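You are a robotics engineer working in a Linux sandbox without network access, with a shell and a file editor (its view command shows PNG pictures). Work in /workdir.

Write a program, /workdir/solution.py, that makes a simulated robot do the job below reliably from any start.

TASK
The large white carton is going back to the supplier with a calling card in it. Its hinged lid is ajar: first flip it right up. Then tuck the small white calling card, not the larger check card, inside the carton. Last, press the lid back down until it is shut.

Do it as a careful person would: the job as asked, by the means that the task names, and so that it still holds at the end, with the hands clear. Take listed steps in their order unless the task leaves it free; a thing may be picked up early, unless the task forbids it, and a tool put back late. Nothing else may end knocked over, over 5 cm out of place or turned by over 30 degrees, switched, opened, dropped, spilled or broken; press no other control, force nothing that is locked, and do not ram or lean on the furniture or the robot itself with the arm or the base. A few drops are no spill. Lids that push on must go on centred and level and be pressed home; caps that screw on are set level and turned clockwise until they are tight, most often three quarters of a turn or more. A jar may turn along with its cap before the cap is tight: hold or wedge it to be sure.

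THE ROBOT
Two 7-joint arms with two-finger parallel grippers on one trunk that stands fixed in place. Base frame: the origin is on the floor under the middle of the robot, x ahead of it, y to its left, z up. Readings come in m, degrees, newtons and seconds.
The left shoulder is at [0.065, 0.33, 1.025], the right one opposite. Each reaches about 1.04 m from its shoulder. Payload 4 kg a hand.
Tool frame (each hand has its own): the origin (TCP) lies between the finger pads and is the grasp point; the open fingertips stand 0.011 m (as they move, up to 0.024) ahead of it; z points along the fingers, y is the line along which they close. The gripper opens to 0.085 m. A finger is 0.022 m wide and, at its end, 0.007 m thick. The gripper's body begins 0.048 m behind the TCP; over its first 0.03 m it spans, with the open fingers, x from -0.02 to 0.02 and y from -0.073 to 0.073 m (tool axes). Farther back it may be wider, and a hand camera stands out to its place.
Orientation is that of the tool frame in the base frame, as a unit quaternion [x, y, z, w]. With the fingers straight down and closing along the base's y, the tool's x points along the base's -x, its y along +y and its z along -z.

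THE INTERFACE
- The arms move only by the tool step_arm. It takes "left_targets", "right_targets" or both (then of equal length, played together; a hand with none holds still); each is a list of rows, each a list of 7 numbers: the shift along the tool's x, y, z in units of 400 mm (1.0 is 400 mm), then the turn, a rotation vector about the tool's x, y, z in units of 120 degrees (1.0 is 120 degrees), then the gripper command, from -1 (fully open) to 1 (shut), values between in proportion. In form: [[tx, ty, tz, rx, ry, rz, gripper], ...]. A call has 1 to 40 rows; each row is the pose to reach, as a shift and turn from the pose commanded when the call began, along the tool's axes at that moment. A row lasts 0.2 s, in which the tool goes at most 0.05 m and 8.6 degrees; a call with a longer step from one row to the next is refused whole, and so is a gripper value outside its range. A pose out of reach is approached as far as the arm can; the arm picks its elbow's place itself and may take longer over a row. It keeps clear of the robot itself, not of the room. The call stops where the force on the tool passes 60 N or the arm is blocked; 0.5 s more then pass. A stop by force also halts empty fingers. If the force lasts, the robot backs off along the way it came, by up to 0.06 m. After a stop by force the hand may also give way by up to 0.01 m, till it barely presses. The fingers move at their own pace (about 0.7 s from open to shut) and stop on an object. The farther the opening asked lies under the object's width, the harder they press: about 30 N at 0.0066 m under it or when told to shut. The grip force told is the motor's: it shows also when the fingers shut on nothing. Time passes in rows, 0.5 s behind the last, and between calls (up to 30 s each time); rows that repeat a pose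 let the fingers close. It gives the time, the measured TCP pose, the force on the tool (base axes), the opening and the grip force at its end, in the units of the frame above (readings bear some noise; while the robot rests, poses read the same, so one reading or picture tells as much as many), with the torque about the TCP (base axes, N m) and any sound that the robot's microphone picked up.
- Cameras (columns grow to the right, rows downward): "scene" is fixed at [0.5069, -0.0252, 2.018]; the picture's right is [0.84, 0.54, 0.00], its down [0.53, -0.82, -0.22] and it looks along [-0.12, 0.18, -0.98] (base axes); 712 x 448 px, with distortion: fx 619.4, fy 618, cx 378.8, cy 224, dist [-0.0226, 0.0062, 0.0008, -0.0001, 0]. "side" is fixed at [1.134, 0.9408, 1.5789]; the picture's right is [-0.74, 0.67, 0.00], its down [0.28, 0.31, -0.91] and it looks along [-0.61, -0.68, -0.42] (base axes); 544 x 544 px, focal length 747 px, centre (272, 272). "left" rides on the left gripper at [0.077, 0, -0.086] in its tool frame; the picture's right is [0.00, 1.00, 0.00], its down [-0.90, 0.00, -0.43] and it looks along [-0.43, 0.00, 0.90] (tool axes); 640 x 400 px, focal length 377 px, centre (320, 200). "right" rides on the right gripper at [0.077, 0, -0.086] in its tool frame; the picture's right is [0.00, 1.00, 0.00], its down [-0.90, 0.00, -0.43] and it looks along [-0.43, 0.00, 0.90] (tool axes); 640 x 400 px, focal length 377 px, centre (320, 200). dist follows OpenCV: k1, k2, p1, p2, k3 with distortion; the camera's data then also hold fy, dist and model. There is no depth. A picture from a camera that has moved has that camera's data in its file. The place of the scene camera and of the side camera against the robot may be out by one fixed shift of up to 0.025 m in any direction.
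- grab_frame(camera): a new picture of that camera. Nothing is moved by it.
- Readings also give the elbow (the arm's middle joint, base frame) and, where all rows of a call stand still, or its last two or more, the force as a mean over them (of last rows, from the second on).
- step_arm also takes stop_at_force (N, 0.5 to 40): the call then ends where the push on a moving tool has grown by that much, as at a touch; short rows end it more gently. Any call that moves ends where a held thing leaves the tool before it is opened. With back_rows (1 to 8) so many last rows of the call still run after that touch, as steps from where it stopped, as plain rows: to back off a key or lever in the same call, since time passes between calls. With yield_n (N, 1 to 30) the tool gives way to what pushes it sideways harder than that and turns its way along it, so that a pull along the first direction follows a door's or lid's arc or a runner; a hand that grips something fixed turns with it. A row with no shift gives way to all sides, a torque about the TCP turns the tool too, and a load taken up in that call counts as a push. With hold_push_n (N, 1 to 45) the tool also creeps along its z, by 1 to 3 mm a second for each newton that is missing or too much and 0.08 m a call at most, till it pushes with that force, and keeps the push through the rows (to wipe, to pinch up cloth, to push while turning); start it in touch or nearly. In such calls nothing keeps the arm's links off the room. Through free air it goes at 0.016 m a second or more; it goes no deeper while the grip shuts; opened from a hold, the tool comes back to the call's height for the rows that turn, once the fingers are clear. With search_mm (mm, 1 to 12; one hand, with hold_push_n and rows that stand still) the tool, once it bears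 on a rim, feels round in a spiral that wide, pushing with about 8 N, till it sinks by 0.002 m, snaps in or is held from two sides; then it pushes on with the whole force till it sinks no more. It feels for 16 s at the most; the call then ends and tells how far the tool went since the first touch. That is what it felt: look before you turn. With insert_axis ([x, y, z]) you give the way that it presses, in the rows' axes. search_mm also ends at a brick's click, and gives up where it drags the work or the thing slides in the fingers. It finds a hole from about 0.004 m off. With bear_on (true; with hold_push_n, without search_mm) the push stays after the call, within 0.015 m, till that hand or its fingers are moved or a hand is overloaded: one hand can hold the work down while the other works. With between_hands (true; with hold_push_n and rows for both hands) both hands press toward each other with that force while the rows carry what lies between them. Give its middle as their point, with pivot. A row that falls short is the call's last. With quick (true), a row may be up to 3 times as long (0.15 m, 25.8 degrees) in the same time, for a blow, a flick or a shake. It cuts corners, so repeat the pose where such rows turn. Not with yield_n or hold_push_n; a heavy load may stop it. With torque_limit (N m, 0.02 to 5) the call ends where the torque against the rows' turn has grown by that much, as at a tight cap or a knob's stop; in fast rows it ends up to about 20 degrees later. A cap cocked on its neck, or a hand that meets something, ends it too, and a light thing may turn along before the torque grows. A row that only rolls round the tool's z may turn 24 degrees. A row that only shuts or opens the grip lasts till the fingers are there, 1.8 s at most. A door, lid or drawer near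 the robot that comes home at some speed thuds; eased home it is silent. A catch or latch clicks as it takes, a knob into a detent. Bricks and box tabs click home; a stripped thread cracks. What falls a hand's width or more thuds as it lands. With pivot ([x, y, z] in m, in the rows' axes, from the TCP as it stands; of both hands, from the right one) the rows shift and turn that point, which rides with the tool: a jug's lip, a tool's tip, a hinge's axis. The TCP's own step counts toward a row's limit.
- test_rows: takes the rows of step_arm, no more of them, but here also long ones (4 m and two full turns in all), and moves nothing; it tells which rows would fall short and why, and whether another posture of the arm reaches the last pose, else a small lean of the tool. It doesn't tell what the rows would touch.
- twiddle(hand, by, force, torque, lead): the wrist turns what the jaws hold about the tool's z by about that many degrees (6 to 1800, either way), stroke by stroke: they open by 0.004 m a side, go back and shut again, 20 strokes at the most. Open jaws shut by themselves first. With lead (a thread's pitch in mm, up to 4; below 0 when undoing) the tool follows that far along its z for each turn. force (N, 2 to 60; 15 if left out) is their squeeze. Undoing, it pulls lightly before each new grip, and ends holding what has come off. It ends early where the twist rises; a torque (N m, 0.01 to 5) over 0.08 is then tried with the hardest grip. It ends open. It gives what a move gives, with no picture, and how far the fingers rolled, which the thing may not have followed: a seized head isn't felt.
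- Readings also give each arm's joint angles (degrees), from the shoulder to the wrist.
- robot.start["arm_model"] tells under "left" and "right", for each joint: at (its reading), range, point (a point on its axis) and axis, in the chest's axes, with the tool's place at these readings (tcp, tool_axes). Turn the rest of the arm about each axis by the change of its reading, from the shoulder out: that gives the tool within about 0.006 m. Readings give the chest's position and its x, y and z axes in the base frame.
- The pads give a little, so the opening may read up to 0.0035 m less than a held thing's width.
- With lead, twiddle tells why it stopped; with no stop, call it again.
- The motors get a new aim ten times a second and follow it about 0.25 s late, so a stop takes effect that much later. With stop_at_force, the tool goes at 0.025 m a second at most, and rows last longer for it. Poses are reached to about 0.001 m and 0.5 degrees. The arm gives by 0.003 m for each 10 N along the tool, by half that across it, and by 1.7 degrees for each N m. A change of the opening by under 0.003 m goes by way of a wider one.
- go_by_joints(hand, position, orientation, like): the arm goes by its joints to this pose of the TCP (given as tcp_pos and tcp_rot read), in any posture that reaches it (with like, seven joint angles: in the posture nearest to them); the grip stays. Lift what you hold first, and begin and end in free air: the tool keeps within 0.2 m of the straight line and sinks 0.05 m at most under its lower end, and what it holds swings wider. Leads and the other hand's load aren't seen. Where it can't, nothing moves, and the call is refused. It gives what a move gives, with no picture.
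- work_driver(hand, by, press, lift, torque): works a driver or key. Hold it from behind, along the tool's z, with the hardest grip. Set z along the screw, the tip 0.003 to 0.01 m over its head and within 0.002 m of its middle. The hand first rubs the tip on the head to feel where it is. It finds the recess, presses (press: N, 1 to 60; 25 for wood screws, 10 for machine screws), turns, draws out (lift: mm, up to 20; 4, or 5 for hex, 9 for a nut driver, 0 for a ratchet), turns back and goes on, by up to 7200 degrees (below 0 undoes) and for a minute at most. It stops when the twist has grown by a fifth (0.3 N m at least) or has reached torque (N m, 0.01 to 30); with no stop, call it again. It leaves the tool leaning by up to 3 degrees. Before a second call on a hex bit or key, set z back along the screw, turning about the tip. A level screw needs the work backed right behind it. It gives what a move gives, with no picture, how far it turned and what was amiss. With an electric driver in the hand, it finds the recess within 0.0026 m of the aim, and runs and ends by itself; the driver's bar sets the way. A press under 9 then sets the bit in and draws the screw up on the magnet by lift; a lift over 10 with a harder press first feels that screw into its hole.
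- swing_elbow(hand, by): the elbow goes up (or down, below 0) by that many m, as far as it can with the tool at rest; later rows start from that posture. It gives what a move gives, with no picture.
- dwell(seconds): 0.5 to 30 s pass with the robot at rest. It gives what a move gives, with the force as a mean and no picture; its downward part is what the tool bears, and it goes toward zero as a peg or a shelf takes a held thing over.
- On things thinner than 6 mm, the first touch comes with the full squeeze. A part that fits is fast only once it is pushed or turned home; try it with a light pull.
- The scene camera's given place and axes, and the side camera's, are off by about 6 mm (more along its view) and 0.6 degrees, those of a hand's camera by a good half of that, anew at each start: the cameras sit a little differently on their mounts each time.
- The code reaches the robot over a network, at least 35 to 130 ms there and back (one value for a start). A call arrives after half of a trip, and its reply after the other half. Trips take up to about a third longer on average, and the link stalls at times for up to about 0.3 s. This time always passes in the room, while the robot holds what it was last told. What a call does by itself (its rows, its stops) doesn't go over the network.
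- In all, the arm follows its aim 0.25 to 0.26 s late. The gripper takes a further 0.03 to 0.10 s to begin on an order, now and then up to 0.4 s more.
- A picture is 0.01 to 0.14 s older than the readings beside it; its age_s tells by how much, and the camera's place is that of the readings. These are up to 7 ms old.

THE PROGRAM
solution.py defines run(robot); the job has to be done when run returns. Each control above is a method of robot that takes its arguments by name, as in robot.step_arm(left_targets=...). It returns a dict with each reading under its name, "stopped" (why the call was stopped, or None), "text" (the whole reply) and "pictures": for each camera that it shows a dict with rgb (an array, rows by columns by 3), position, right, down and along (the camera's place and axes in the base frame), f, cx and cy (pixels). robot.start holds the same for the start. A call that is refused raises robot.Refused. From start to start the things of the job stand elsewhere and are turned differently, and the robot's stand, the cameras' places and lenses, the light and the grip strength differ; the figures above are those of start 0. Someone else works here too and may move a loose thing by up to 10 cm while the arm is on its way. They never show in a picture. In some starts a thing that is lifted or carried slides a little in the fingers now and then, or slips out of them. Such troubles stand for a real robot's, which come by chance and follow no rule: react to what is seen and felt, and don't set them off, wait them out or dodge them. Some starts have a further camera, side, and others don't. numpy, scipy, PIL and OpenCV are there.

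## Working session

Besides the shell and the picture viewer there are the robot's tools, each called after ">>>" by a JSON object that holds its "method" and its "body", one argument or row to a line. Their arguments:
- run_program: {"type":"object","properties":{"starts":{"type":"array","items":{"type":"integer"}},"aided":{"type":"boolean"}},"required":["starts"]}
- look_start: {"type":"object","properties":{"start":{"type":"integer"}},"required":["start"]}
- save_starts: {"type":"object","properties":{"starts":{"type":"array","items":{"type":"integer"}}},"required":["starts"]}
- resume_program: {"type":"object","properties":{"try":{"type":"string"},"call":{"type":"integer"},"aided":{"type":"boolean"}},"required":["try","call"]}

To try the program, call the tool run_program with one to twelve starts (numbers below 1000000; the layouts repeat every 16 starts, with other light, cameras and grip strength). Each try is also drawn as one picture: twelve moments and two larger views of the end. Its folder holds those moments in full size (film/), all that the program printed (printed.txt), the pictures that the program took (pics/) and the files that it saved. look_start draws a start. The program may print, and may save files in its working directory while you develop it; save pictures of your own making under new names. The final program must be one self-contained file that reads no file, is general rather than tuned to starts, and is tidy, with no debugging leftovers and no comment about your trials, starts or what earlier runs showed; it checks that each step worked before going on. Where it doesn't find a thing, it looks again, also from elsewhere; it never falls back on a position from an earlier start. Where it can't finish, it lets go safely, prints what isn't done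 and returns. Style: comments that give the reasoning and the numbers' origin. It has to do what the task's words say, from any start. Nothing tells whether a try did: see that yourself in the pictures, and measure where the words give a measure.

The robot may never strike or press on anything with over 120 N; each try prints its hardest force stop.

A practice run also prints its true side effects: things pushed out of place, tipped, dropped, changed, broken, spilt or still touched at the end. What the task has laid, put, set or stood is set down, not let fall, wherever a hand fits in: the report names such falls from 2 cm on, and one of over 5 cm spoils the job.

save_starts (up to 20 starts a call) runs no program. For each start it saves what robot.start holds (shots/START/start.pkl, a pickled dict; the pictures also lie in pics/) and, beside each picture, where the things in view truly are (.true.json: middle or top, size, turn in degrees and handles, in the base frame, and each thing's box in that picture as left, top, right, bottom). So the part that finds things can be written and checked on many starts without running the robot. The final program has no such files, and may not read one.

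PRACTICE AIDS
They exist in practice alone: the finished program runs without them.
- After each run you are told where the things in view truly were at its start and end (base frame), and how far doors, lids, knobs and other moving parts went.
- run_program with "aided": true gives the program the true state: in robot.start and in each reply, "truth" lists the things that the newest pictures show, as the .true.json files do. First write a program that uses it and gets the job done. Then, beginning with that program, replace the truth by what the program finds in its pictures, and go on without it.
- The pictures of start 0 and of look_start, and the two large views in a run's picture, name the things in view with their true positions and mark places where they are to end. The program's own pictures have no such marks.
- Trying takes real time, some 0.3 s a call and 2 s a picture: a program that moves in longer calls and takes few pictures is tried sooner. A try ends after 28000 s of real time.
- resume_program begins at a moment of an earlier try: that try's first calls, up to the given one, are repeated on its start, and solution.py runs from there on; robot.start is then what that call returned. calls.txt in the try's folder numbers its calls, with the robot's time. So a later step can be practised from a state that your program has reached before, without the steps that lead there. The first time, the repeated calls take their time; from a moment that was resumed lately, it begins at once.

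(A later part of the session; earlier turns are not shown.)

```bash
cd /workdir; cat dev/f_job.py
```

```text
# --------------------------------------------------------------------------- the job

class Plan:
    """One way of doing a move: the hand, its poses, what speaks against it, and its details."""

    def __init__(self, hand, poses, cost, **details):
        self.hand, self.poses, self.cost = hand, poses, cost
        self.__dict__.update(details)


def other(hand):
    return HANDS[1 - HANDS.index(hand)]


def by_tip(tip, axes, ahead=TIP):
    """The pose that puts the point so far ahead of the TCP at tip."""
    return tip - ahead * axes[:, 2], axes


class Job:
    REST = np.array([-30.0, -10, 0, 90, 0, 100, 0])   # drawn in, turned outward, fingers down
    EASY = 18            # comfort beyond this is not worth anything
    ENTRY = 0.015        # how far the fingertips go in under the lid's side edge
    LID_RADIUS = 0.079   # the fingers (0.022 wide) then stay short of the tuck flap
    CARD_INSIDE = 0.0075  # the card's middle stays this far inside the table's edge
    CARD_AHEAD = TIP + CARD_L / 2 + CARD_INSIDE + 0.002   # its far end from the pinching TCP

    def __init__(self, robot):
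        self.body = Body(robot)
        self.edge = self.carton = self.card = None
        self.holding = None

    # ---- planning and getting about

    def room(self, hand, lid=True):
        """The room for one arm, the other being at rest."""
        idle = self.body.arms[other(hand)]
        balls = [idle.column, idle.forward(self.REST, np.vstack([idle.HAND, idle.FINGERS]))[2]]
        return Room(self.edge.x0, balls + ([self.carton.balls(lid)] if self.carton else []))

    def rank(self, plans, lid=True):
        """The plans that can be followed, best first, each with the posture to begin in."""
        rooms, good = {hand: self.room(hand, lid) for hand in HANDS}, []
        for plan in plans:
            joints, comfort = self.body.arms[plan.hand].follow(plan.poses, rooms[plan.hand])
            way = np.abs(joints - self.body.joints(plan.hand)).sum(1)
            merit = np.minimum(comfort, self.EASY) + 0.1 * np.minimum(comfort, 40) - way / 150
            best = np.where(comfort > 2, merit, -999).argmax()
            if comfort[best] > 2:
                plan.joints, plan.comfort, plan.merit = joints[best], comfort[best], merit[best] - plan.cost
                good.append(plan)
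        return sorted(good, key=lambda plan: -plan.merit)

    def travel(self, hand, pose, joints):
        idle = self.body.arms[other(hand)]
        balls = [idle.column, idle.forward(self.body.joints(other(hand)),
                                           np.vstack([idle.HAND, idle.FINGERS]))[2]]
        balls += [self.carton.balls()] if self.carton else []
        self.body.travel(hand, pose, joints, Room(self.edge.x0, balls))

    def rest(self, hand):
        if np.abs(self.body.joints(hand) - self.REST)[:6].max() > 20:
            joints = np.r_[self.REST[:6], np.clip(self.body.joints(hand)[6], -90, 90)]
            self.travel(hand, self.body.arms[hand].forward(joints)[:2], joints)

    def begin(self, plans, what):
        """Go to the first pose of the best plan that the robot says it can follow."""
        for plan in plans[:5]:
            self.rest(other(plan.hand))
            try:
                self.travel(plan.hand, plan.poses[0], plan.joints)
            except Hitch:
                continue
            if self.body.reaches(plan.hand, plan.poses[1:] or plan.poses):
                return plan
        raise Hitch(f"no arm can reach to {what}")

    def attempt(self, step, what, tries):
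        for _ in range(tries):
            try:
                return step()
            except Hitch as hitch:
                print(f"While trying to {what}: {hitch}")
        raise GiveUp(f"could not {what}")

    # ---- the lid

    def lid_path(self, carton, end, skew, tilt, side, opening):
        """Poses for the shut fingertips: outside, ready, in under the lid, round the hinge, out."""
        level = turn(skew * UP) @ (-end * carton.ex)
        axes = tool_axes(level * math.cos(tilt) - UP * math.sin(tilt), side * np.cross(UP, level))

        def tip(degrees, inside, radius=self.LID_RADIUS):
            return by_tip(carton.round_hinge(end * (CARTON_L / 2 - inside), radius,
                                             math.radians(degrees)), axes)

        # The fingertips lead the lid's angle by about 7 degrees, their own half thickness.
        if opening:
            # The gap is tallest near the front; the tips' lower corner clears the rim by 3.5 mm.
            low = 0.0025 + 0.007 * math.cos(tilt)
            first, last, radius = math.degrees(math.asin(low / 0.084)), 137, 0.084
            if carton.lid > math.radians(45):
                first, radius = math.degrees(carton.lid) - 30, self.LID_RADIUS
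        else:
            first, last, radius = min(172, math.degrees(carton.lid) + 32), 28, self.LID_RADIUS
        ready = tip(first, -0.03, radius)
        outside = (ready[0] - 0.04 * level + 0.06 * UP, axes)
        arc = [tip(a, self.ENTRY) for a in np.linspace(first, last, 2 + int(abs(last - first) / 6))[1:]]
        back = last - math.copysign(16, last - first)
        away = tip(back, -0.03)
        return [outside, ready, tip(first, self.ENTRY, radius), *arc, tip(back, self.ENTRY), away,
                (away[0] - 0.04 * level + 0.05 * UP, axes)]

    def lid_plans(self, opening):
        plans = []
        for end, skew, tilt, side in itertools.product((1, -1), (0, -18, 18), (30, 38, 45), (1, -1)):
            way = (end, math.radians(skew), math.radians(tilt), side, opening)
            # A flatter hand along the hinge fits the gap best; a camera in front sees into it.
            cost = abs(skew) / 6 + (tilt - 30) / 4 + (end != side)
            plans += [Plan(hand, self.lid_path(self.carton, *way), cost, way=way) for hand in HANDS]
        return self.rank(plans, lid=False)

    def turn_lid(self, opening):
        body = self.body
        plan = self.begin(self.lid_plans(opening), "the lid")
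        hand = plan.hand
        body.grip(hand, 0.0)
        for stage in (0, 1):
            self.check_carton(hand)
            path = self.lid_path(self.carton, *plan.way)
            body.move(hand, [path[1]], step=0.02)
        self.check_carton(hand)
        path = self.lid_path(self.carton, *plan.way)
        body.move(hand, path[1:3], step=0.006)
        body.move(hand, path[3:-3], step=0.01)
        body.move(hand, path[-3:], step=0.02)
        self.carton = Carton(*self.carton.values[:3], math.radians(144 if opening else 20))
        self.see_carton(hand)

    def check_carton(self, hand):
        """Look again; a carton that has been moved calls for a new plan."""
        before = self.carton
        self.see_carton(hand)
        if self.carton.distance(before) > 0.02:
            raise Hitch("the carton has been moved")

    def open_lid(self):
        if self.carton.lid < math.radians(135):
            self.turn_lid(opening=True)
        if self.carton.lid < math.radians(135):
            raise Hitch("the lid is not right up")

    def press_path(self, carton, lean, roll):
        """Poses for pressing the middle of the lid's front edge: outside, ready, down."""
        axes = turn(lean) @ tool_axes(-UP, heading(carton.yaw + roll))
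        start = carton.lid + math.radians(14)
        arc = [by_tip(carton.round_hinge(0, 0.083, a) + 0.011 * np.linalg.norm(lean) * UP, axes)
               for a in np.linspace(start, math.radians(4), 4)]
        return [(arc[0][0] + 0.06 * unit(UP - axes[:, 2]), axes), *arc]

    def leans(self, hand, point, angles):
        """Rotation vectors that lean a downward hand's wrist toward its shoulder, with a cost."""
        outward = unit((point - self.body.arms[hand].shoulder) * [1, 1, 0])
        return [(np.cross(outward, UP) * math.radians(angle), abs(angle) / 4) for angle in angles]

    def press_lid(self):
        body, plans = self.body, []
        for hand in HANDS:
            for lean, cost in self.leans(hand, self.carton.foot, (0, 15, 30)):
                for roll in np.radians(np.arange(0, 360, 45)):
                    plans.append(Plan(hand, self.press_path(self.carton, lean, roll), cost, way=(lean, roll)))
        plan = self.begin(self.rank(plans, lid=False), "the lid's top")
        hand = plan.hand
        body.grip(hand, 0.0)
        self.check_carton(hand)
        path = self.press_path(self.carton, *plan.way)
        body.move(hand, path[1:2], step=0.02)
        if not body.move(hand, path[2:], step=0.005, stop_at_force=5):
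            body.feel(hand, -0.016 * UP, 5)
        self.note(hand, "pressed")
        body.stand(hand, 4, hold_push_n=6)
        self.note(hand, "held")
        body.shift(hand, 0.02 * UP, step=0.01)
        body.move(hand, path[:1])
        self.carton = Carton(*self.carton.values[:3], 0.0)
        self.see_carton(hand)

    def shut_lid(self):
        if self.carton.lid > math.radians(45):
            self.turn_lid(opening=False)
        if self.carton.lid > math.radians(45):
            raise Hitch("the lid has not come over")
        self.press_lid()
        if self.carton.lid > math.radians(2):
            raise Hitch("the lid is not shut")

    # ---- the card

    def pinch_path(self, y, skew, side):
        """Poses of the level hand at the table's edge: outside, ready, touching, lifted clear."""
        ahead = heading(self.edge.yaw + skew)
        axes = tool_axes(ahead, side * np.cross(UP, ahead))
        # A little high, so that the lower finger lifts the card and the upper one never levers it.
        touch = by_tip(self.edge.at(y) + 0.0015 * UP, axes, TIP + 0.011 * abs(math.tan(skew)))[0]
        return [(touch + shift, axes) for shift in (
            -0.05 * ahead + 0.07 * UP, -0.045 * ahead, -0.008 * ahead, 0 * UP,
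            -0.002 * ahead + 0.025 * UP, 0.06 * ahead + 0.07 * UP)]

    def tuck_path(self, carton, gap, along, across, roll):
        """Poses for the hanging card: over the carton, at its mouth, standing on its floor."""
        axes = (turn(across * carton.ex) @ turn(along * carton.ey)
                @ tool_axes(-UP, heading(carton.yaw + roll)))
        # The foot is set off against the lean, which keeps the hand in the mouth's middle.
        foot = carton.at(gap * CUP_PITCH / 2, 0.06 * math.sin(across), CARTON_FLOOR)
        foot = foot + CARD_W / 2 * abs(axes[2, 0]) * UP
        low = foot - 0.045 * axes[:, 2]
        return [by_tip(p, axes, self.CARD_AHEAD) for p in (
            np.r_[low[:2], TABLE_Z + CARTON_H + 0.03], low, foot)]

    def tuck_plans(self, hands):
        plans = []
        for along, across, roll in itertools.product(
                (-16, -8, 8, 16), (0, -12, 12), (-90, -70, -110, 90, 70, 110)):
            way = (-math.copysign(1, along), *np.radians([along, across, roll]))
            cost = abs(along) / 8 + abs(across) / 6 + abs(abs(roll) - 90) / 6
            plans += [Plan(hand, self.tuck_path(self.carton, *way), cost, way=way) for hand in hands]
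        return self.rank(plans)

    def carry_path(self, lifted, over, height):
        """Poses between the lifted card and the carton: half turned over the table, then on top."""
        (p0, r0), (p1, r1) = lifted, over
        # The fingers are turned down first and rolled afterwards, which keeps the hand high.
        down = turn(0.6 * Rotation.align_vectors([r1[:, 2]], [r0[:, 2]])[0].as_rotvec()) @ r0
        axes = down @ turn(0.4 * Rotation.from_matrix(down.T @ r1).as_rotvec())
        position = p0 + 0.3 * (p1 - p0)
        position[0] = max(position[0], self.edge.x0 + 0.05)
        position[2] = p1[2] + height - 0.02
        return [(position, axes), (p1 + height * UP, r1)]

    def fetch_plan(self):
        """Choose the hand, the place on the edge and the whole way from there into the carton."""
        pinches = []
        for y, skew, side in itertools.product(np.arange(-0.6, 0.61, 0.04), (0, -10, 10, -20, 20), (1, -1)):
            slide = abs(y - self.card.centre[1])
            across = (y - self.carton.foot[1]) * (self.card.centre[1] - self.carton.foot[1]) < 0
            if slide < 0.36 and not across and self.gap_to_carton(self.edge.at(y)) > 0.09:
                way = (y, math.radians(skew), side)
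                cost = abs(skew) / 5 + 25 * slide + 10 * abs(y - self.carton.foot[1])
                poses = self.pinch_path(*way)
                if self.carton.gap(poses, np.vstack([SHUT_HAND, HELD_CARD])) > 0.025:
                    pinches += [Plan(hand, poses, cost, way=way) for hand in HANDS]
        pinches, tucks, plans = self.rank(pinches), self.tuck_plans(HANDS), []
        for hand in HANDS:
            for pinch in [p for p in pinches if p.hand == hand][:8]:
                for tuck in [t for t in tucks if t.hand == hand][:8]:
                    for height in (0.02, 0.05, 0.08):
                        poses = pinch.poses + self.carry_path(pinch.poses[-1], tuck.poses[0], height)
                        if self.carton.gap(poses, np.vstack([SHUT_HAND, HELD_CARD])) > 0.025:
                            plans.append(Plan(hand, poses + tuck.poses, pinch.cost + tuck.cost + 30 * height,
                                              pinch=pinch.way, tuck=tuck.way, height=height))
                            break
        plans = self.rank(plans)
        if not plans:
            raise Hitch("no way to carry the card from the edge to the carton")
        return plans

    def gap_to_carton(self, point):
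        return np.linalg.norm((self.carton.balls()[:, :2] - point[:2]), axis=1).min()

    def stroke(self, card, goal, yaw):
        """The fingertips' way on the table, as (place, turn so far), to bring the card to a goal."""
        change = wrap(2 * (yaw - card.yaw)) / 2
        stops = [card.centre, goal]
        # The card turns with the fingertips only while it slides, by 0.6 degrees a millimetre at most.
        needed, direct = abs(math.degrees(change)) / 600, np.linalg.norm(goal - card.centre)
        if needed > direct + 0.004:
            middle = (card.centre + goal) / 2
            deep = self.edge.depth(middle) > 0.11
            stops.insert(1, middle + self.edge.inward * (needed - direct / 2) / 2 * (-1 if deep else 1))
        lengths = np.cumsum([0] + [np.linalg.norm(b - a) for a, b in zip(stops, stops[1:])])
        # The fingertips bear on the half that will stay on the table.
        turns = change * lengths / max(lengths[-1], 1e-6)
        return [(p + 0.012 * heading(yaw - change + t), t) for p, t in zip(stops, turns)]

    def slide_path(self, card, goal, yaw, lean, roll):
        axes = turn(lean) @ tool_axes(-UP, heading(roll))
        rise = 0.011 * np.linalg.norm(lean) * UP
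        poses = [by_tip(p + rise, turn(t * UP) @ axes) for p, t in self.stroke(card, goal, yaw)]
        return [(poses[0][0] + 0.06 * UP, axes), *poses, (poses[-1][0] + 0.06 * UP, poses[-1][1])]

    def slide_card(self, y, skew):
        """Slide the card, stroke by stroke, until its end hangs over the edge at y."""
        body, plan = self.body, None
        for _ in range(10):
            yaw = self.edge.yaw + skew
            spot = self.edge.at(y) + heading(yaw) * self.CARD_INSIDE / math.cos(skew)
            off, askew = self.card.centre - spot, abs(wrap(2 * (yaw - self.card.yaw)) / 2)
            aside = abs(off @ heading(yaw + math.pi / 2))
            lined_up = askew < math.radians(7) and aside < 0.015
            if plan and lined_up and abs(off @ self.edge.inward) < 0.0028:
                return plan.hand
            # Only a card that was seen lined up and near is pushed out over the edge.
            near = askew < math.radians(18) and np.linalg.norm(off) < 0.055
            goal = spot if near else spot + 0.033 * heading(yaw)
            plans = [Plan(hand, self.slide_path(self.card, goal, yaw, lean, roll), cost, way=(lean, roll))
                     for hand in HANDS for lean, cost in self.leans(hand, self.card.centre, (0, 12, 25))
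                     for roll in np.radians(np.arange(0, 360, 30))]
            plans = [plan for plan in plans if self.carton.gap(plan.poses, SHUT_HAND) > 0.012]
            plan = self.begin(self.rank(plans), "the card")
            hand, seen = plan.hand, self.card
            body.grip(hand, 0.0)
            self.see_card(hand)
            if np.linalg.norm(self.card.centre - seen.centre) > 0.015:
                continue
            path = self.slide_path(self.card, goal, yaw, *plan.way)
            body.move(hand, [(path[1][0] + 0.008 * UP, path[1][1])], step=0.02)
            if not body.feel(hand, -0.016 * UP, 3):
                raise Hitch("the fingertips met no table")
            body.stand(hand, 3, hold_push_n=10)
            level = (body.pose(hand)[0] - path[1][0]) * UP
            # At 10 N and 15 mm a second the card goes with the fingertips; faster, it lags.
            body.move(hand, [(p + level, r) for p, r in path[2:-1]], step=0.003, degrees=2.5, hold_push_n=10)
            body.shift(hand, 0.012 * UP, step=0.004)
            body.shift(hand, 0.05 * UP)
            self.see_card(hand)
        raise Hitch("the card does not come to lie over the edge")

    def tuck_card(self):
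        body = self.body
        self.find_card()
        plans = self.fetch_plan()
        y, skew, _ = plans[0].pinch
        self.slide_card(y, skew)
        # The pinch follows the card as it lies.
        skew = wrap(2 * (self.card.yaw - self.edge.yaw)) / 2
        y = (self.card.centre - heading(self.card.yaw) * self.edge.depth(self.card.centre)
             / (heading(self.card.yaw) @ self.edge.inward))[1]
        plans = [plan for plan in plans if plan.pinch[:2] == plans[0].pinch[:2]]
        for plan in plans:
            pinch, tuck = self.pinch_path(y, skew, plan.pinch[2]), self.tuck_path(self.carton, *plan.tuck)
            plan.poses = pinch + self.carry_path(pinch[-1], tuck[0], plan.height) + tuck
        plan = self.begin(self.rank(plans), "the card's overhanging end")
        hand, path = plan.hand, plan.poses
        body.grip(hand, 0.022)
        self.see_card(hand)
        body.move(hand, path[1:2], step=0.02)
        body.move(hand, path[2:3], step=0.01)
        ahead = path[2][1][:, 2]
        if not body.feel(hand, 0.02 * ahead, 2.5):
            raise Hitch("the lower finger met no table edge")
        self.note(hand, "edge")
        here = body.pose(hand)[0]
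        body.shift(hand, -0.0018 * ahead + (path[3][0][2] - here[2]) * UP)
        body.grip(hand, 0.0)
        self.note(hand, "pinched")
        body.move(hand, path[4:6], step=0.015)
        self.note(hand, "lifted")
        body.move(hand, path[6:7], step=0.02, degrees=6)
        self.see_carton(hand)
        path = self.tuck_path(self.carton, *plan.tuck)
        body.move(hand, [(path[0][0] + plan.height * UP, path[0][1])], step=0.02, degrees=6)
        self.note(hand, "over")
        self.see_carton(hand)
        path = self.tuck_path(self.carton, *plan.tuck)
        body.move(hand, path[:2], step=0.012)
        self.note(hand, "mouth")
        down = path[2][1][:, 2]
        touched = body.feel(hand, path[2][0] - body.pose(hand)[0] + 0.006 * down, 2)
        self.note(hand, f"floor {touched} {(body.pose(hand)[0] - path[2][0]) @ down:.4f}")
        body.grip(hand, 0.008)
        self.note(hand, "released")
        body.move(hand, path[1::-1], step=0.01)
        self.see_carton(hand)
        self.note(hand, "out")

    def do(self):
        self.survey()
        self.attempt(self.open_lid, "flip the lid up", 5)
        self.attempt(self.tuck_card, "tuck the card in", 2)
        self.attempt(self.shut_lid, "shut the lid", 5)
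        for hand in HANDS:
            self.rest(hand)
```

```bash
cd /workdir; cat off.py cal.py ba.py vp.py mp.py tr.py; ls runs runs/017_start1 runs/014_start13
```

```text
import pickle,numpy as np,math,sys
import solution as S
from solution import *
np.set_printoptions(precision=3, suppress=True, linewidth=170)
class Fake:
    def __init__(s,n): s.start=pickle.load(open(f'shots/{n}/start.pkl','rb'))
import glob,cv2,time
ZERO=Mount(0,0,0,0,0,0)
def load(f,mount=ZERO):
    d=pickle.load(open(f,'rb')); pic=dict(d['pic']); pic['rgb']=cv2.imdecode(d['png'],1)
    v=View(pic,d['pose'],d['opening'],mount); v.d=d; v.name=f; t=d['truth']
    c=t.get('large white carton'); k=t.get('calling card')
    v.carton=c and Carton(*c['centre'][:2],math.radians(c['yaw']),math.radians(t['large white carton lid']['now']))
    v.card=k and Card(*k['centre'][:2],math.radians(k['yaw']),k['tilt']<90)
    return v
def draw(v,shapes,k=2,box=None,gamma=1,**o):
    im=cv2.resize(np.uint8(255*(v.rgb[...,::-1]/255)**gamma),None,fx=k,fy=k,interpolation=cv2.INTER_CUBIC)
    for s,col in zip(shapes,((0,0,255),(0,255,0),(255,0,0),(0,255,255))):
        if s is None: continue
        for p in v.trace(s,spacing=4,**o)[2]: cv2.circle(im,np.round((p+0.5)*k-0.5).astype(int).tolist(),1,col,-1)
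    cs,_=cv2.findContours(cv2.resize(v.free,None,fx=k,fy=k),cv2.RETR_LIST,cv2.CHAIN_APPROX_SIMPLE); cv2.drawContours(im,cs,-1,(255,255,0),1)
    cv2.putText(im,v.name[5:-4],(3,14),0,0.5,(0,255,255),1)
    return im if box is None else im[int(box[1]*k):int(box[3]*k),int(box[0]*k):int(box[2]*k)]
def sheet(ims,cols,f='v/m.png'):
    ims=list(ims)
    while len(ims)%cols: ims.append(np.zeros_like(ims[0]))
    cv2.imwrite(f,np.vstack([np.hstack(ims[i:i+cols]) for i in range(0,len(ims),cols)]))
from off import *
def rough(f):
    v=load(f); v.free[3:-3,3:-3]=1; p,R=v.pose; into=lambda P:p+P@R.T
    grid=[Mount(x,y,z,0,0,0) for x in np.arange(-.012,.0121,.002) for y in np.arange(-.012,.0121,.002) for z in np.arange(-.012,.0121,.003)]
    def sc(m):
        _,_,px,tg=v.trace(m,into=into); n=tg[:,::-1]*[-1,1]
        return np.abs(sample(v.tone,(px+4*n)[:,None])-sample(v.tone,(px-4*n)[:,None])).sum()
    return fit(max(grid,key=sc),[v],[.004]*3+[.006]*3,reaches=(6,4,3,2),into=into)
def views(run,hand,m):
    out=[]
    for f in sorted(glob.glob(run+'/v*.pkl')):
        if f[-8:-4] in('nout','over','open'): continue
        d=pickle.load(open(f,'rb'))
        if d['hand']==hand: out.append(load(f,m))
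    return out
def shapes(v):
    out=[]
    if v.d['tag'] in('carton','survey','nmouth','npressed','calshut'): out.append(v.carton)
    k=v.d['truth']['calling card']
    if v.d['tag'] in('card','survey','calshut') and k['centre'][2]<0.9305:
        c=v.card; alt=[Card(*c.values[:2],c.yaw+a,c.face_up) for a in(0,math.pi)]
        out.append(alt[FLIP])
    return out
FLIP=0
def mount_fit(vs,m):
    for reach in (8,5,3,2,2):
        ms=[]
        for v in vs:
            v.place(m)
            for s in shapes(v):
                i,sh,px,tg=v.trace(s)
                if len(i):
                    e=s.edges(); ms.append((v,e[i,0]*(1-sh)+e[i,1]*sh,*v.snap(px,tg,reach)))
        def res(x):
            out=[]
            for v,P,T,N,W in ms:
                v.eye=v.given[0]+v.pose[1]@x[:3]; v.axes=turn(v.pose[1]@x[3:])@v.given[1]
                r=((v.project(P)-T)*N).sum(1)/(reach/2); out.append(W**2*np.sign(r)*np.sqrt(np.log1p(r*r)))
            return np.concatenate(out)
        r=least_squares(res,m.values,x_scale=0.002); m=Mount(*r.x)
    for v in vs: v.place(m)
    return m,np.sqrt(np.mean(r.fun**2))
RUNS={1:('013','017'),3:('013','017'),6:('014','017'),14:('014','016'),15:('014','017')}
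if __name__=='__main__':
    M={}
    for st,(a,b) in RUNS.items():
        for hand,n in(('left',4),('right',8)):
            m0=rough(f'runs/{b}_start{st}/v00{n}_calopen.pkl'); vs=views(f'runs/{a}_start{st}',hand,m0)+views(f'runs/{b}_start{st}',hand,m0)
            m,r=mount_fit(vs,m0); M[st,hand]=m.values; print(st,hand,len(vs),m0.values*1000,m.values*1000,round(r,2))
    pickle.dump(M,open('mounts.pkl','wb'))
from cal import *
import scipy.sparse as sp
M=pickle.load(open('mounts.pkl','rb'))
names=['CARTON_L','CARTON_W','CARTON_H','BOARD','HINGE_Y','HINGE_Z','FLAP_L','FLAP_H','FLAP_INSET','CARD_L','CARD_W','S0','S1','xt','xb','yi','ym','yo','zt','zb','zt2']
g0=np.array([.16,.1,.111,.001,.049,.112,.136,.010,.002,.06,.04,.008,.016,.011,-.011,.0427,.0442,.0495,.0095,-.0245,.011])
def setg(g):
    for n,x in zip(names[:11],g): setattr(S,n,x)
    S.STRIPE=tuple(g[11:13]); Pad.g=g[13:]
class Pad(Shape):
    def __init__(s,pose): s.pose=pose
    def edges(s):
        x,xb,yi,ym,yo,zt,zb,zt2=s.g
        one=[[[.0098,yi,zt],[.0098,yo,zt]],[[x,yo,.007],[x,yo,zb]],[[x,ym,.007],[x,ym,zb]],[[x,ym,zb],[x,yo,zb]],[[x-.004,yi,zt2],[.004+xb,yi,zt2]],[[xb,yi,.007],[xb,yi,zb+.002]]]
        return s.pose[0]+np.vstack([one,np.array(one)*[1,-1,1]])@s.pose[1].T
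x0=list(g0); sig=[.002]*len(g0); sig[6]=sig[13]=sig[15]=1e-6; items=[]; groups={}
for st,(a,b) in RUNS.items():
    for hand,n in(('left',4),('right',8)):
        mi=len(x0); x0+=list(M[st,hand]); sig+=[.02]*6; groups[st,hand]=mi; m=Mount(*M[st,hand])
        for v in views(f'runs/{a}_start{st}',hand,m)+views(f'runs/{b}_start{st}',hand,m):
            for s in shapes(v):
                key=(st,tuple(s.values))
                if key not in groups:
                    groups[key]=len(x0); x0+=list(s.values); sig+=[.0003,.0003,.005,.001][:len(s.values)]
                items.append((v,mi,s,groups[key]))
        v=load(f'runs/{b}_start{st}/v00{n}_calopen.pkl',m); items.append((v,mi,Pad(v.pose),None))
x0=np.array(x0); sig=np.array(sig); x=x0.copy()
def cur(it,x):
    v,mi,s,gi=it; v.eye=v.given[0]+v.pose[1]@x[mi:mi+3]; v.axes=turn(v.pose[1]@x[mi+3:mi+6])@v.given[1]
    return s if gi is None else s.moved(x[gi:gi+len(s.values)])
for reach in (8,6,4,3,2,2):
    setg(x[:len(g0)]); ms=[]
    for it in items:
        v=it[0]; s=cur(it,x)
        if it[3] is None: v.free[3:-3,3:-3]=1
        i,sh,px,tg=v.trace(s,spacing=3 if it[3] is None else 8)
        if len(i): ms.append((it,i,sh,*v.snap(px,tg,reach)))
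    def one(m,x):
        it,i,sh,T,N,W=m; e=cur(it,x).edges(); return ((it[0].project(e[i,0]*(1-sh)+e[i,1]*sh)-T)*N).sum(1)
    for k in range(2):
        H=np.diag(1/sig**2); b=(x0-x)/sig**2; allr=[]
        for m in ms:
            it=m[0]; setg(x[:len(g0)]); r=one(m,x); cols=list(range(it[1],it[1]+6))+(list(range(13,21)) if it[3] is None else list(range(it[3],it[3]+len(it[2].values)))+(list(range(9)) if len(it[2].values)==4 else list(range(9,13))))
            J=[]
            for c in cols:
                y=x.copy(); y[c]+=1e-5; setg(y[:len(g0)]); J.append((one(m,y)-r)/1e-5)
            J=np.array(J).T; w=m[5]**4/(1+(r/(reach/3))**2)*0.5
            H[np.ix_(cols,cols)]+=J.T@(J*w[:,None]); b[cols]-=J.T@(w*r); allr.append(r[m[5]>0.6])
        x=x+np.linalg.solve(H,b)
    print(reach,np.median(np.abs(np.concatenate(allr))).round(2),flush=True)
print({n:round(float(1000*a),2) for n,a in zip(names,x)})
for k in M: M[k]=x[groups[k]:groups[k]+6]; print(k,M[k]*1000)
print(np.mean(list(M.values()),0)*1000,np.std(list(M.values()),0)*1000)
pickle.dump(M,open('mounts.pkl','wb'))
if len(sys.argv)>1:
    setg(x[:len(g0)]); ims=[]
    for it in items:
        if it[3] is None:
            s=cur(it,x); v=it[0]; p=v.project(s.edges()[0,0]); q=v.project(s.edges()[6,0])
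            ims.append(np.hstack([draw(v,[None,s],k=4,gamma=0.55,box=(u-75,int(p[1])-10,u+75,int(p[1])+100)) for u in (int(q[0])-30,int(p[0])+30)]))
    sheet([cv2.resize(i,(960,352),interpolation=cv2.INTER_AREA) for i in ims[:8]],2)
import sys,cv2,numpy as np,pickle
# vp.py cols width pkl...
cols=int(sys.argv[1]); W=int(sys.argv[2]); ims=[]
for f in sys.argv[3:]:
    d=pickle.load(open(f,'rb')); im=cv2.imdecode(d['png'],1)[...,::-1].copy()
    im=cv2.resize(im,(W,int(W*0.625)),interpolation=cv2.INTER_AREA)
    cv2.putText(im,f.split('/')[-2][-7:]+' '+f.split('/')[-1][:-4],(3,14),0,0.5,(0,255,255),1); ims.append(im)
while len(ims)%cols: ims.append(np.zeros_like(ims[0]))
cv2.imwrite('v/m.png',np.vstack([np.hstack(ims[i:i+cols]) for i in range(0,len(ims),cols)]))
import sys,cv2,numpy as np,glob
# mp.py cols width files...
cols=int(sys.argv[1]); W=int(sys.argv[2]); ims=[]
for f in sys.argv[3:]:
    im=cv2.imread(f); H=int(W*0.625); k=min(W/im.shape[1],H/im.shape[0])
    im=cv2.resize(im,None,fx=k,fy=k,interpolation=cv2.INTER_AREA if k<1 else cv2.INTER_CUBIC)
    c=np.zeros((H,W,3),np.uint8); c[:im.shape[0],:im.shape[1]]=im[:H,:W]
    cv2.putText(c,f.split('/')[-1][:-4],(3,14),0,0.5,(0,255,255),1); ims.append(c)
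while len(ims)%cols: ims.append(np.zeros_like(ims[0]))
cv2.imwrite('v/m.png',np.vstack([np.hstack(ims[i:i+cols]) for i in range(0,len(ims),cols)]))
import sys,pickle,glob,numpy as np
for f in sorted(glob.glob(sys.argv[1]+'/v*.pkl')):
    d=pickle.load(open(f,'rb')); t=d['truth']; c=t.get('large white carton',{}); k=t.get('calling card',{})
    print(f.split('/')[-1][:-4].ljust(16),d['hand'][0],d['pose'][0].round(3),'carton',c.get('centre'),c.get('yaw'),'lid',t.get('large white carton lid',{}).get('now'),'card',k.get('centre'),k.get('yaw'),k.get('tilt'))
runs:
002_start7
003_start7
004_start7
005_start7
006_start7
007_start7
008_start7
009_start7
010_start7
011_start1
011_start7
012_start7
013_start0
013_start1
013_start2
013_start3
014_start10
014_start11
014_start12
014_start13
014_start14
014_start15
014_start4
014_start5
014_start6
014_start7
014_start8
014_start9
015_start9
016_start1
016_start14
016_start3
016_start6
017_start1
017_start15
017_start16
017_start18
017_start20
017_start21
017_start3
017_start6

runs/014_start13:
calls.txt
film
film.png
log.txt
pics
printed.txt
solution.py
v001_open.pkl
v002_survey.pkl
v003_open.pkl
v004_survey.pkl
v005_carton.pkl
v006_carton.pkl
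v007_carton.pkl
v008_carton.pkl
v009_carton.pkl
v010_card.pkl
v011_card.pkl
v012_card.pkl
v013_card.pkl
v014_card.pkl
v015_nedge.pkl
v016_npinched.pkl
v017_nlifted.pkl
v018_card.pkl
v019_card.pkl
v020_card.pkl
v021_card.pkl
v022_card.pkl
v023_card.pkl
v024_nedge.pkl
v025_npinched.pkl
v026_nlifted.pkl
v027_carton.pkl
v028_nover.pkl
v029_carton.pkl
v030_nmouth.pkl
v031_nfloor.pkl
v032_nreleased.pkl
v033_carton.pkl
v034_nout.pkl
v035_carton.pkl
v036_carton.pkl
v037_carton.pkl
v038_carton.pkl
v039_carton.pkl
v040_npressed.pkl
v041_nheld.pkl
v042_carton.pkl

runs/017_start1:
calls.txt
film
film.png
log.txt
pics
printed.txt
solution.py
v001_survey.pkl
v002_survey.pkl
v003_calshut.pkl
v004_calopen.pkl
v005_survey.pkl
v006_survey.pkl
v007_calshut.pkl
v008_calopen.pkl
```

View /workdir/start0/pics/000_scene.png

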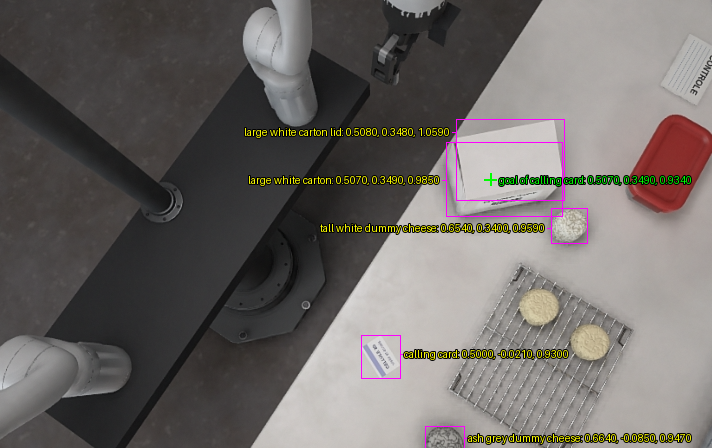

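```bash
cd /workdir; python vp.py 4 480 $(for s in 1 3 6 16; do for n in 1 2 5 6; do ls runs/017_start$s/v00${n}_*.pkl; done; done)
```

```text
(no output)
```

View /workdir/v/m.png

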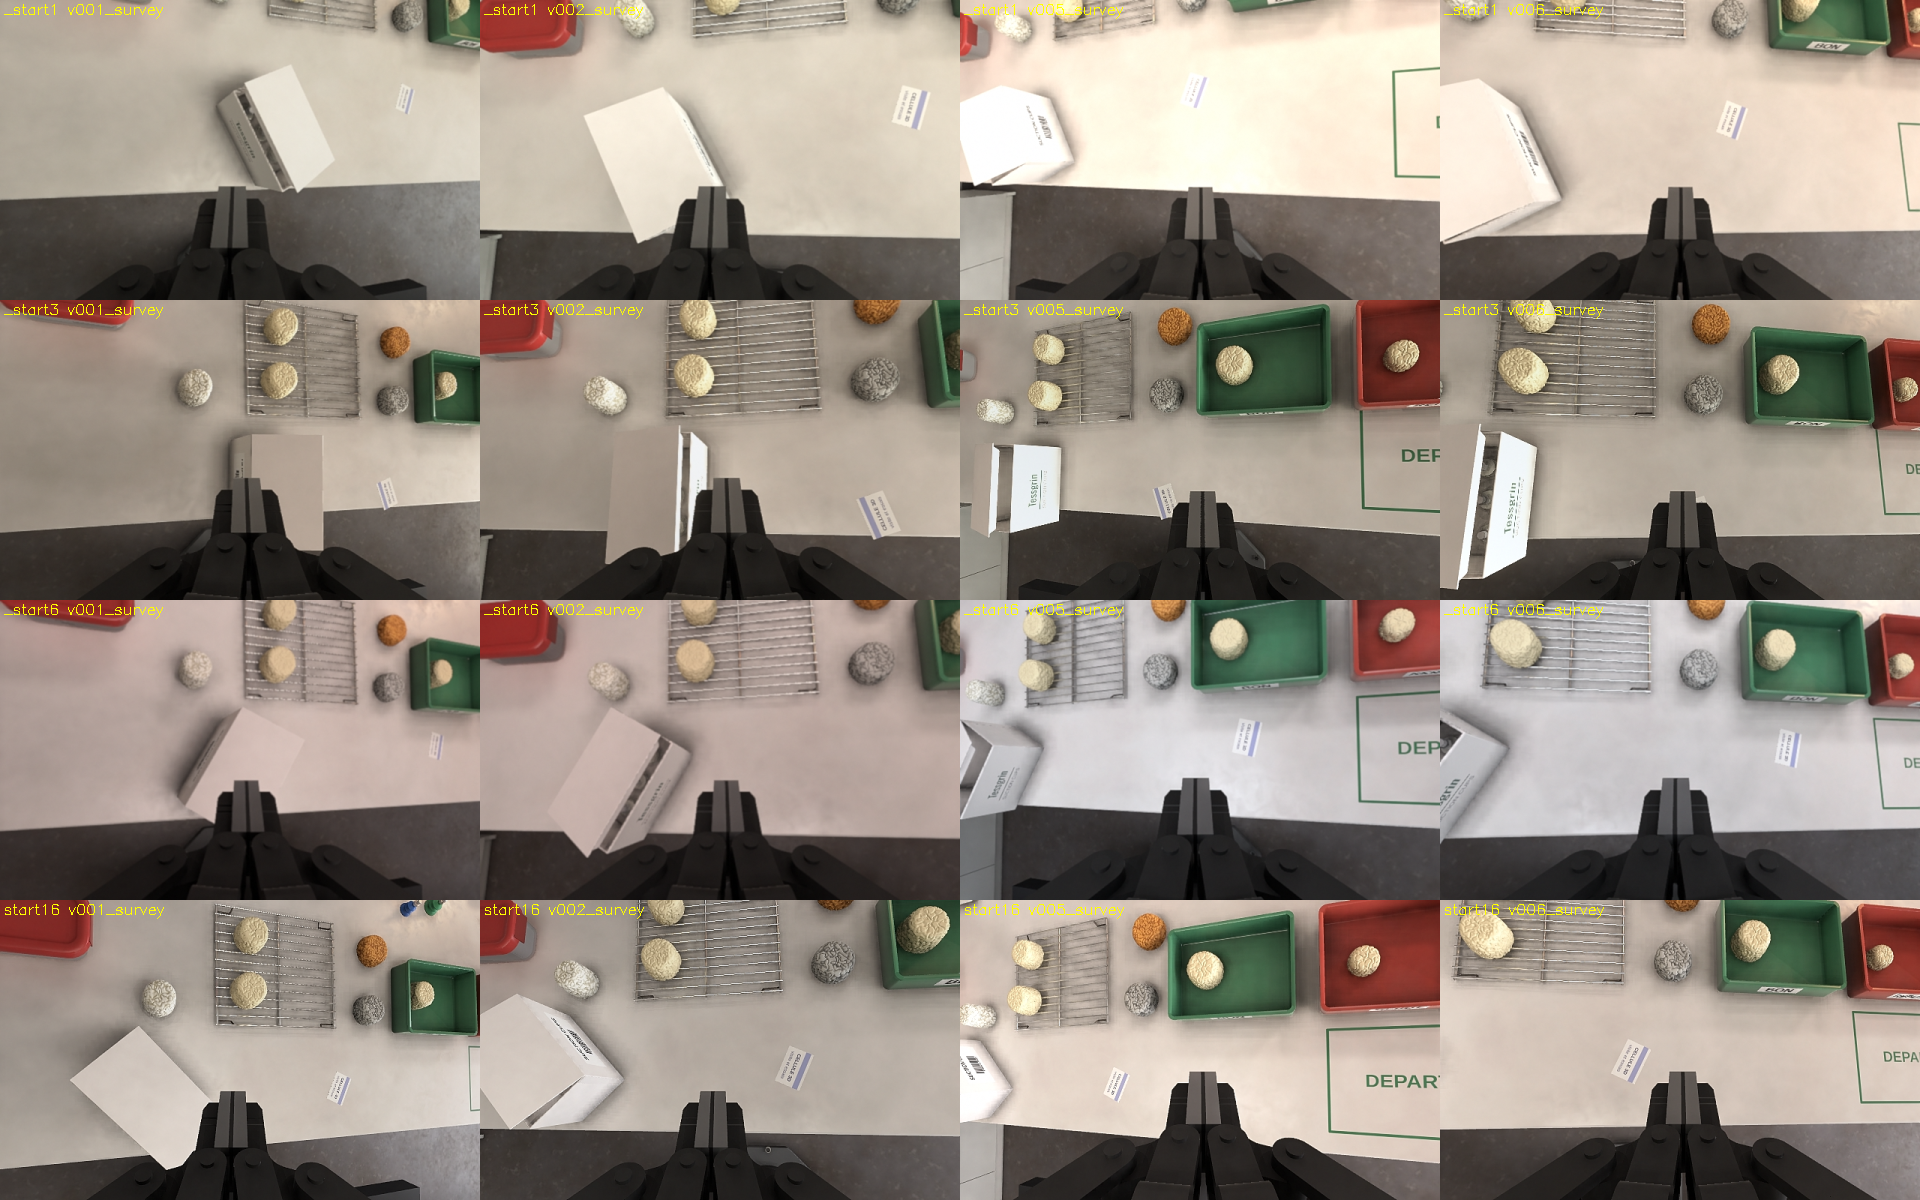

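```bash
cd /workdir; python vp.py 5 384 runs/014_start13/v00[5-9]*.pkl runs/014_start13/v01[0-4]*.pkl runs/014_start13/v01[7-9]*.pkl runs/014_start13/v02[0-3]*.pkl runs/014_start13/v02[6-9]*.pkl runs/014_start13/v03[0,2,3,5-9]*.pkl runs/014_start13/v042*.pkl
```

```text
(no output)
```

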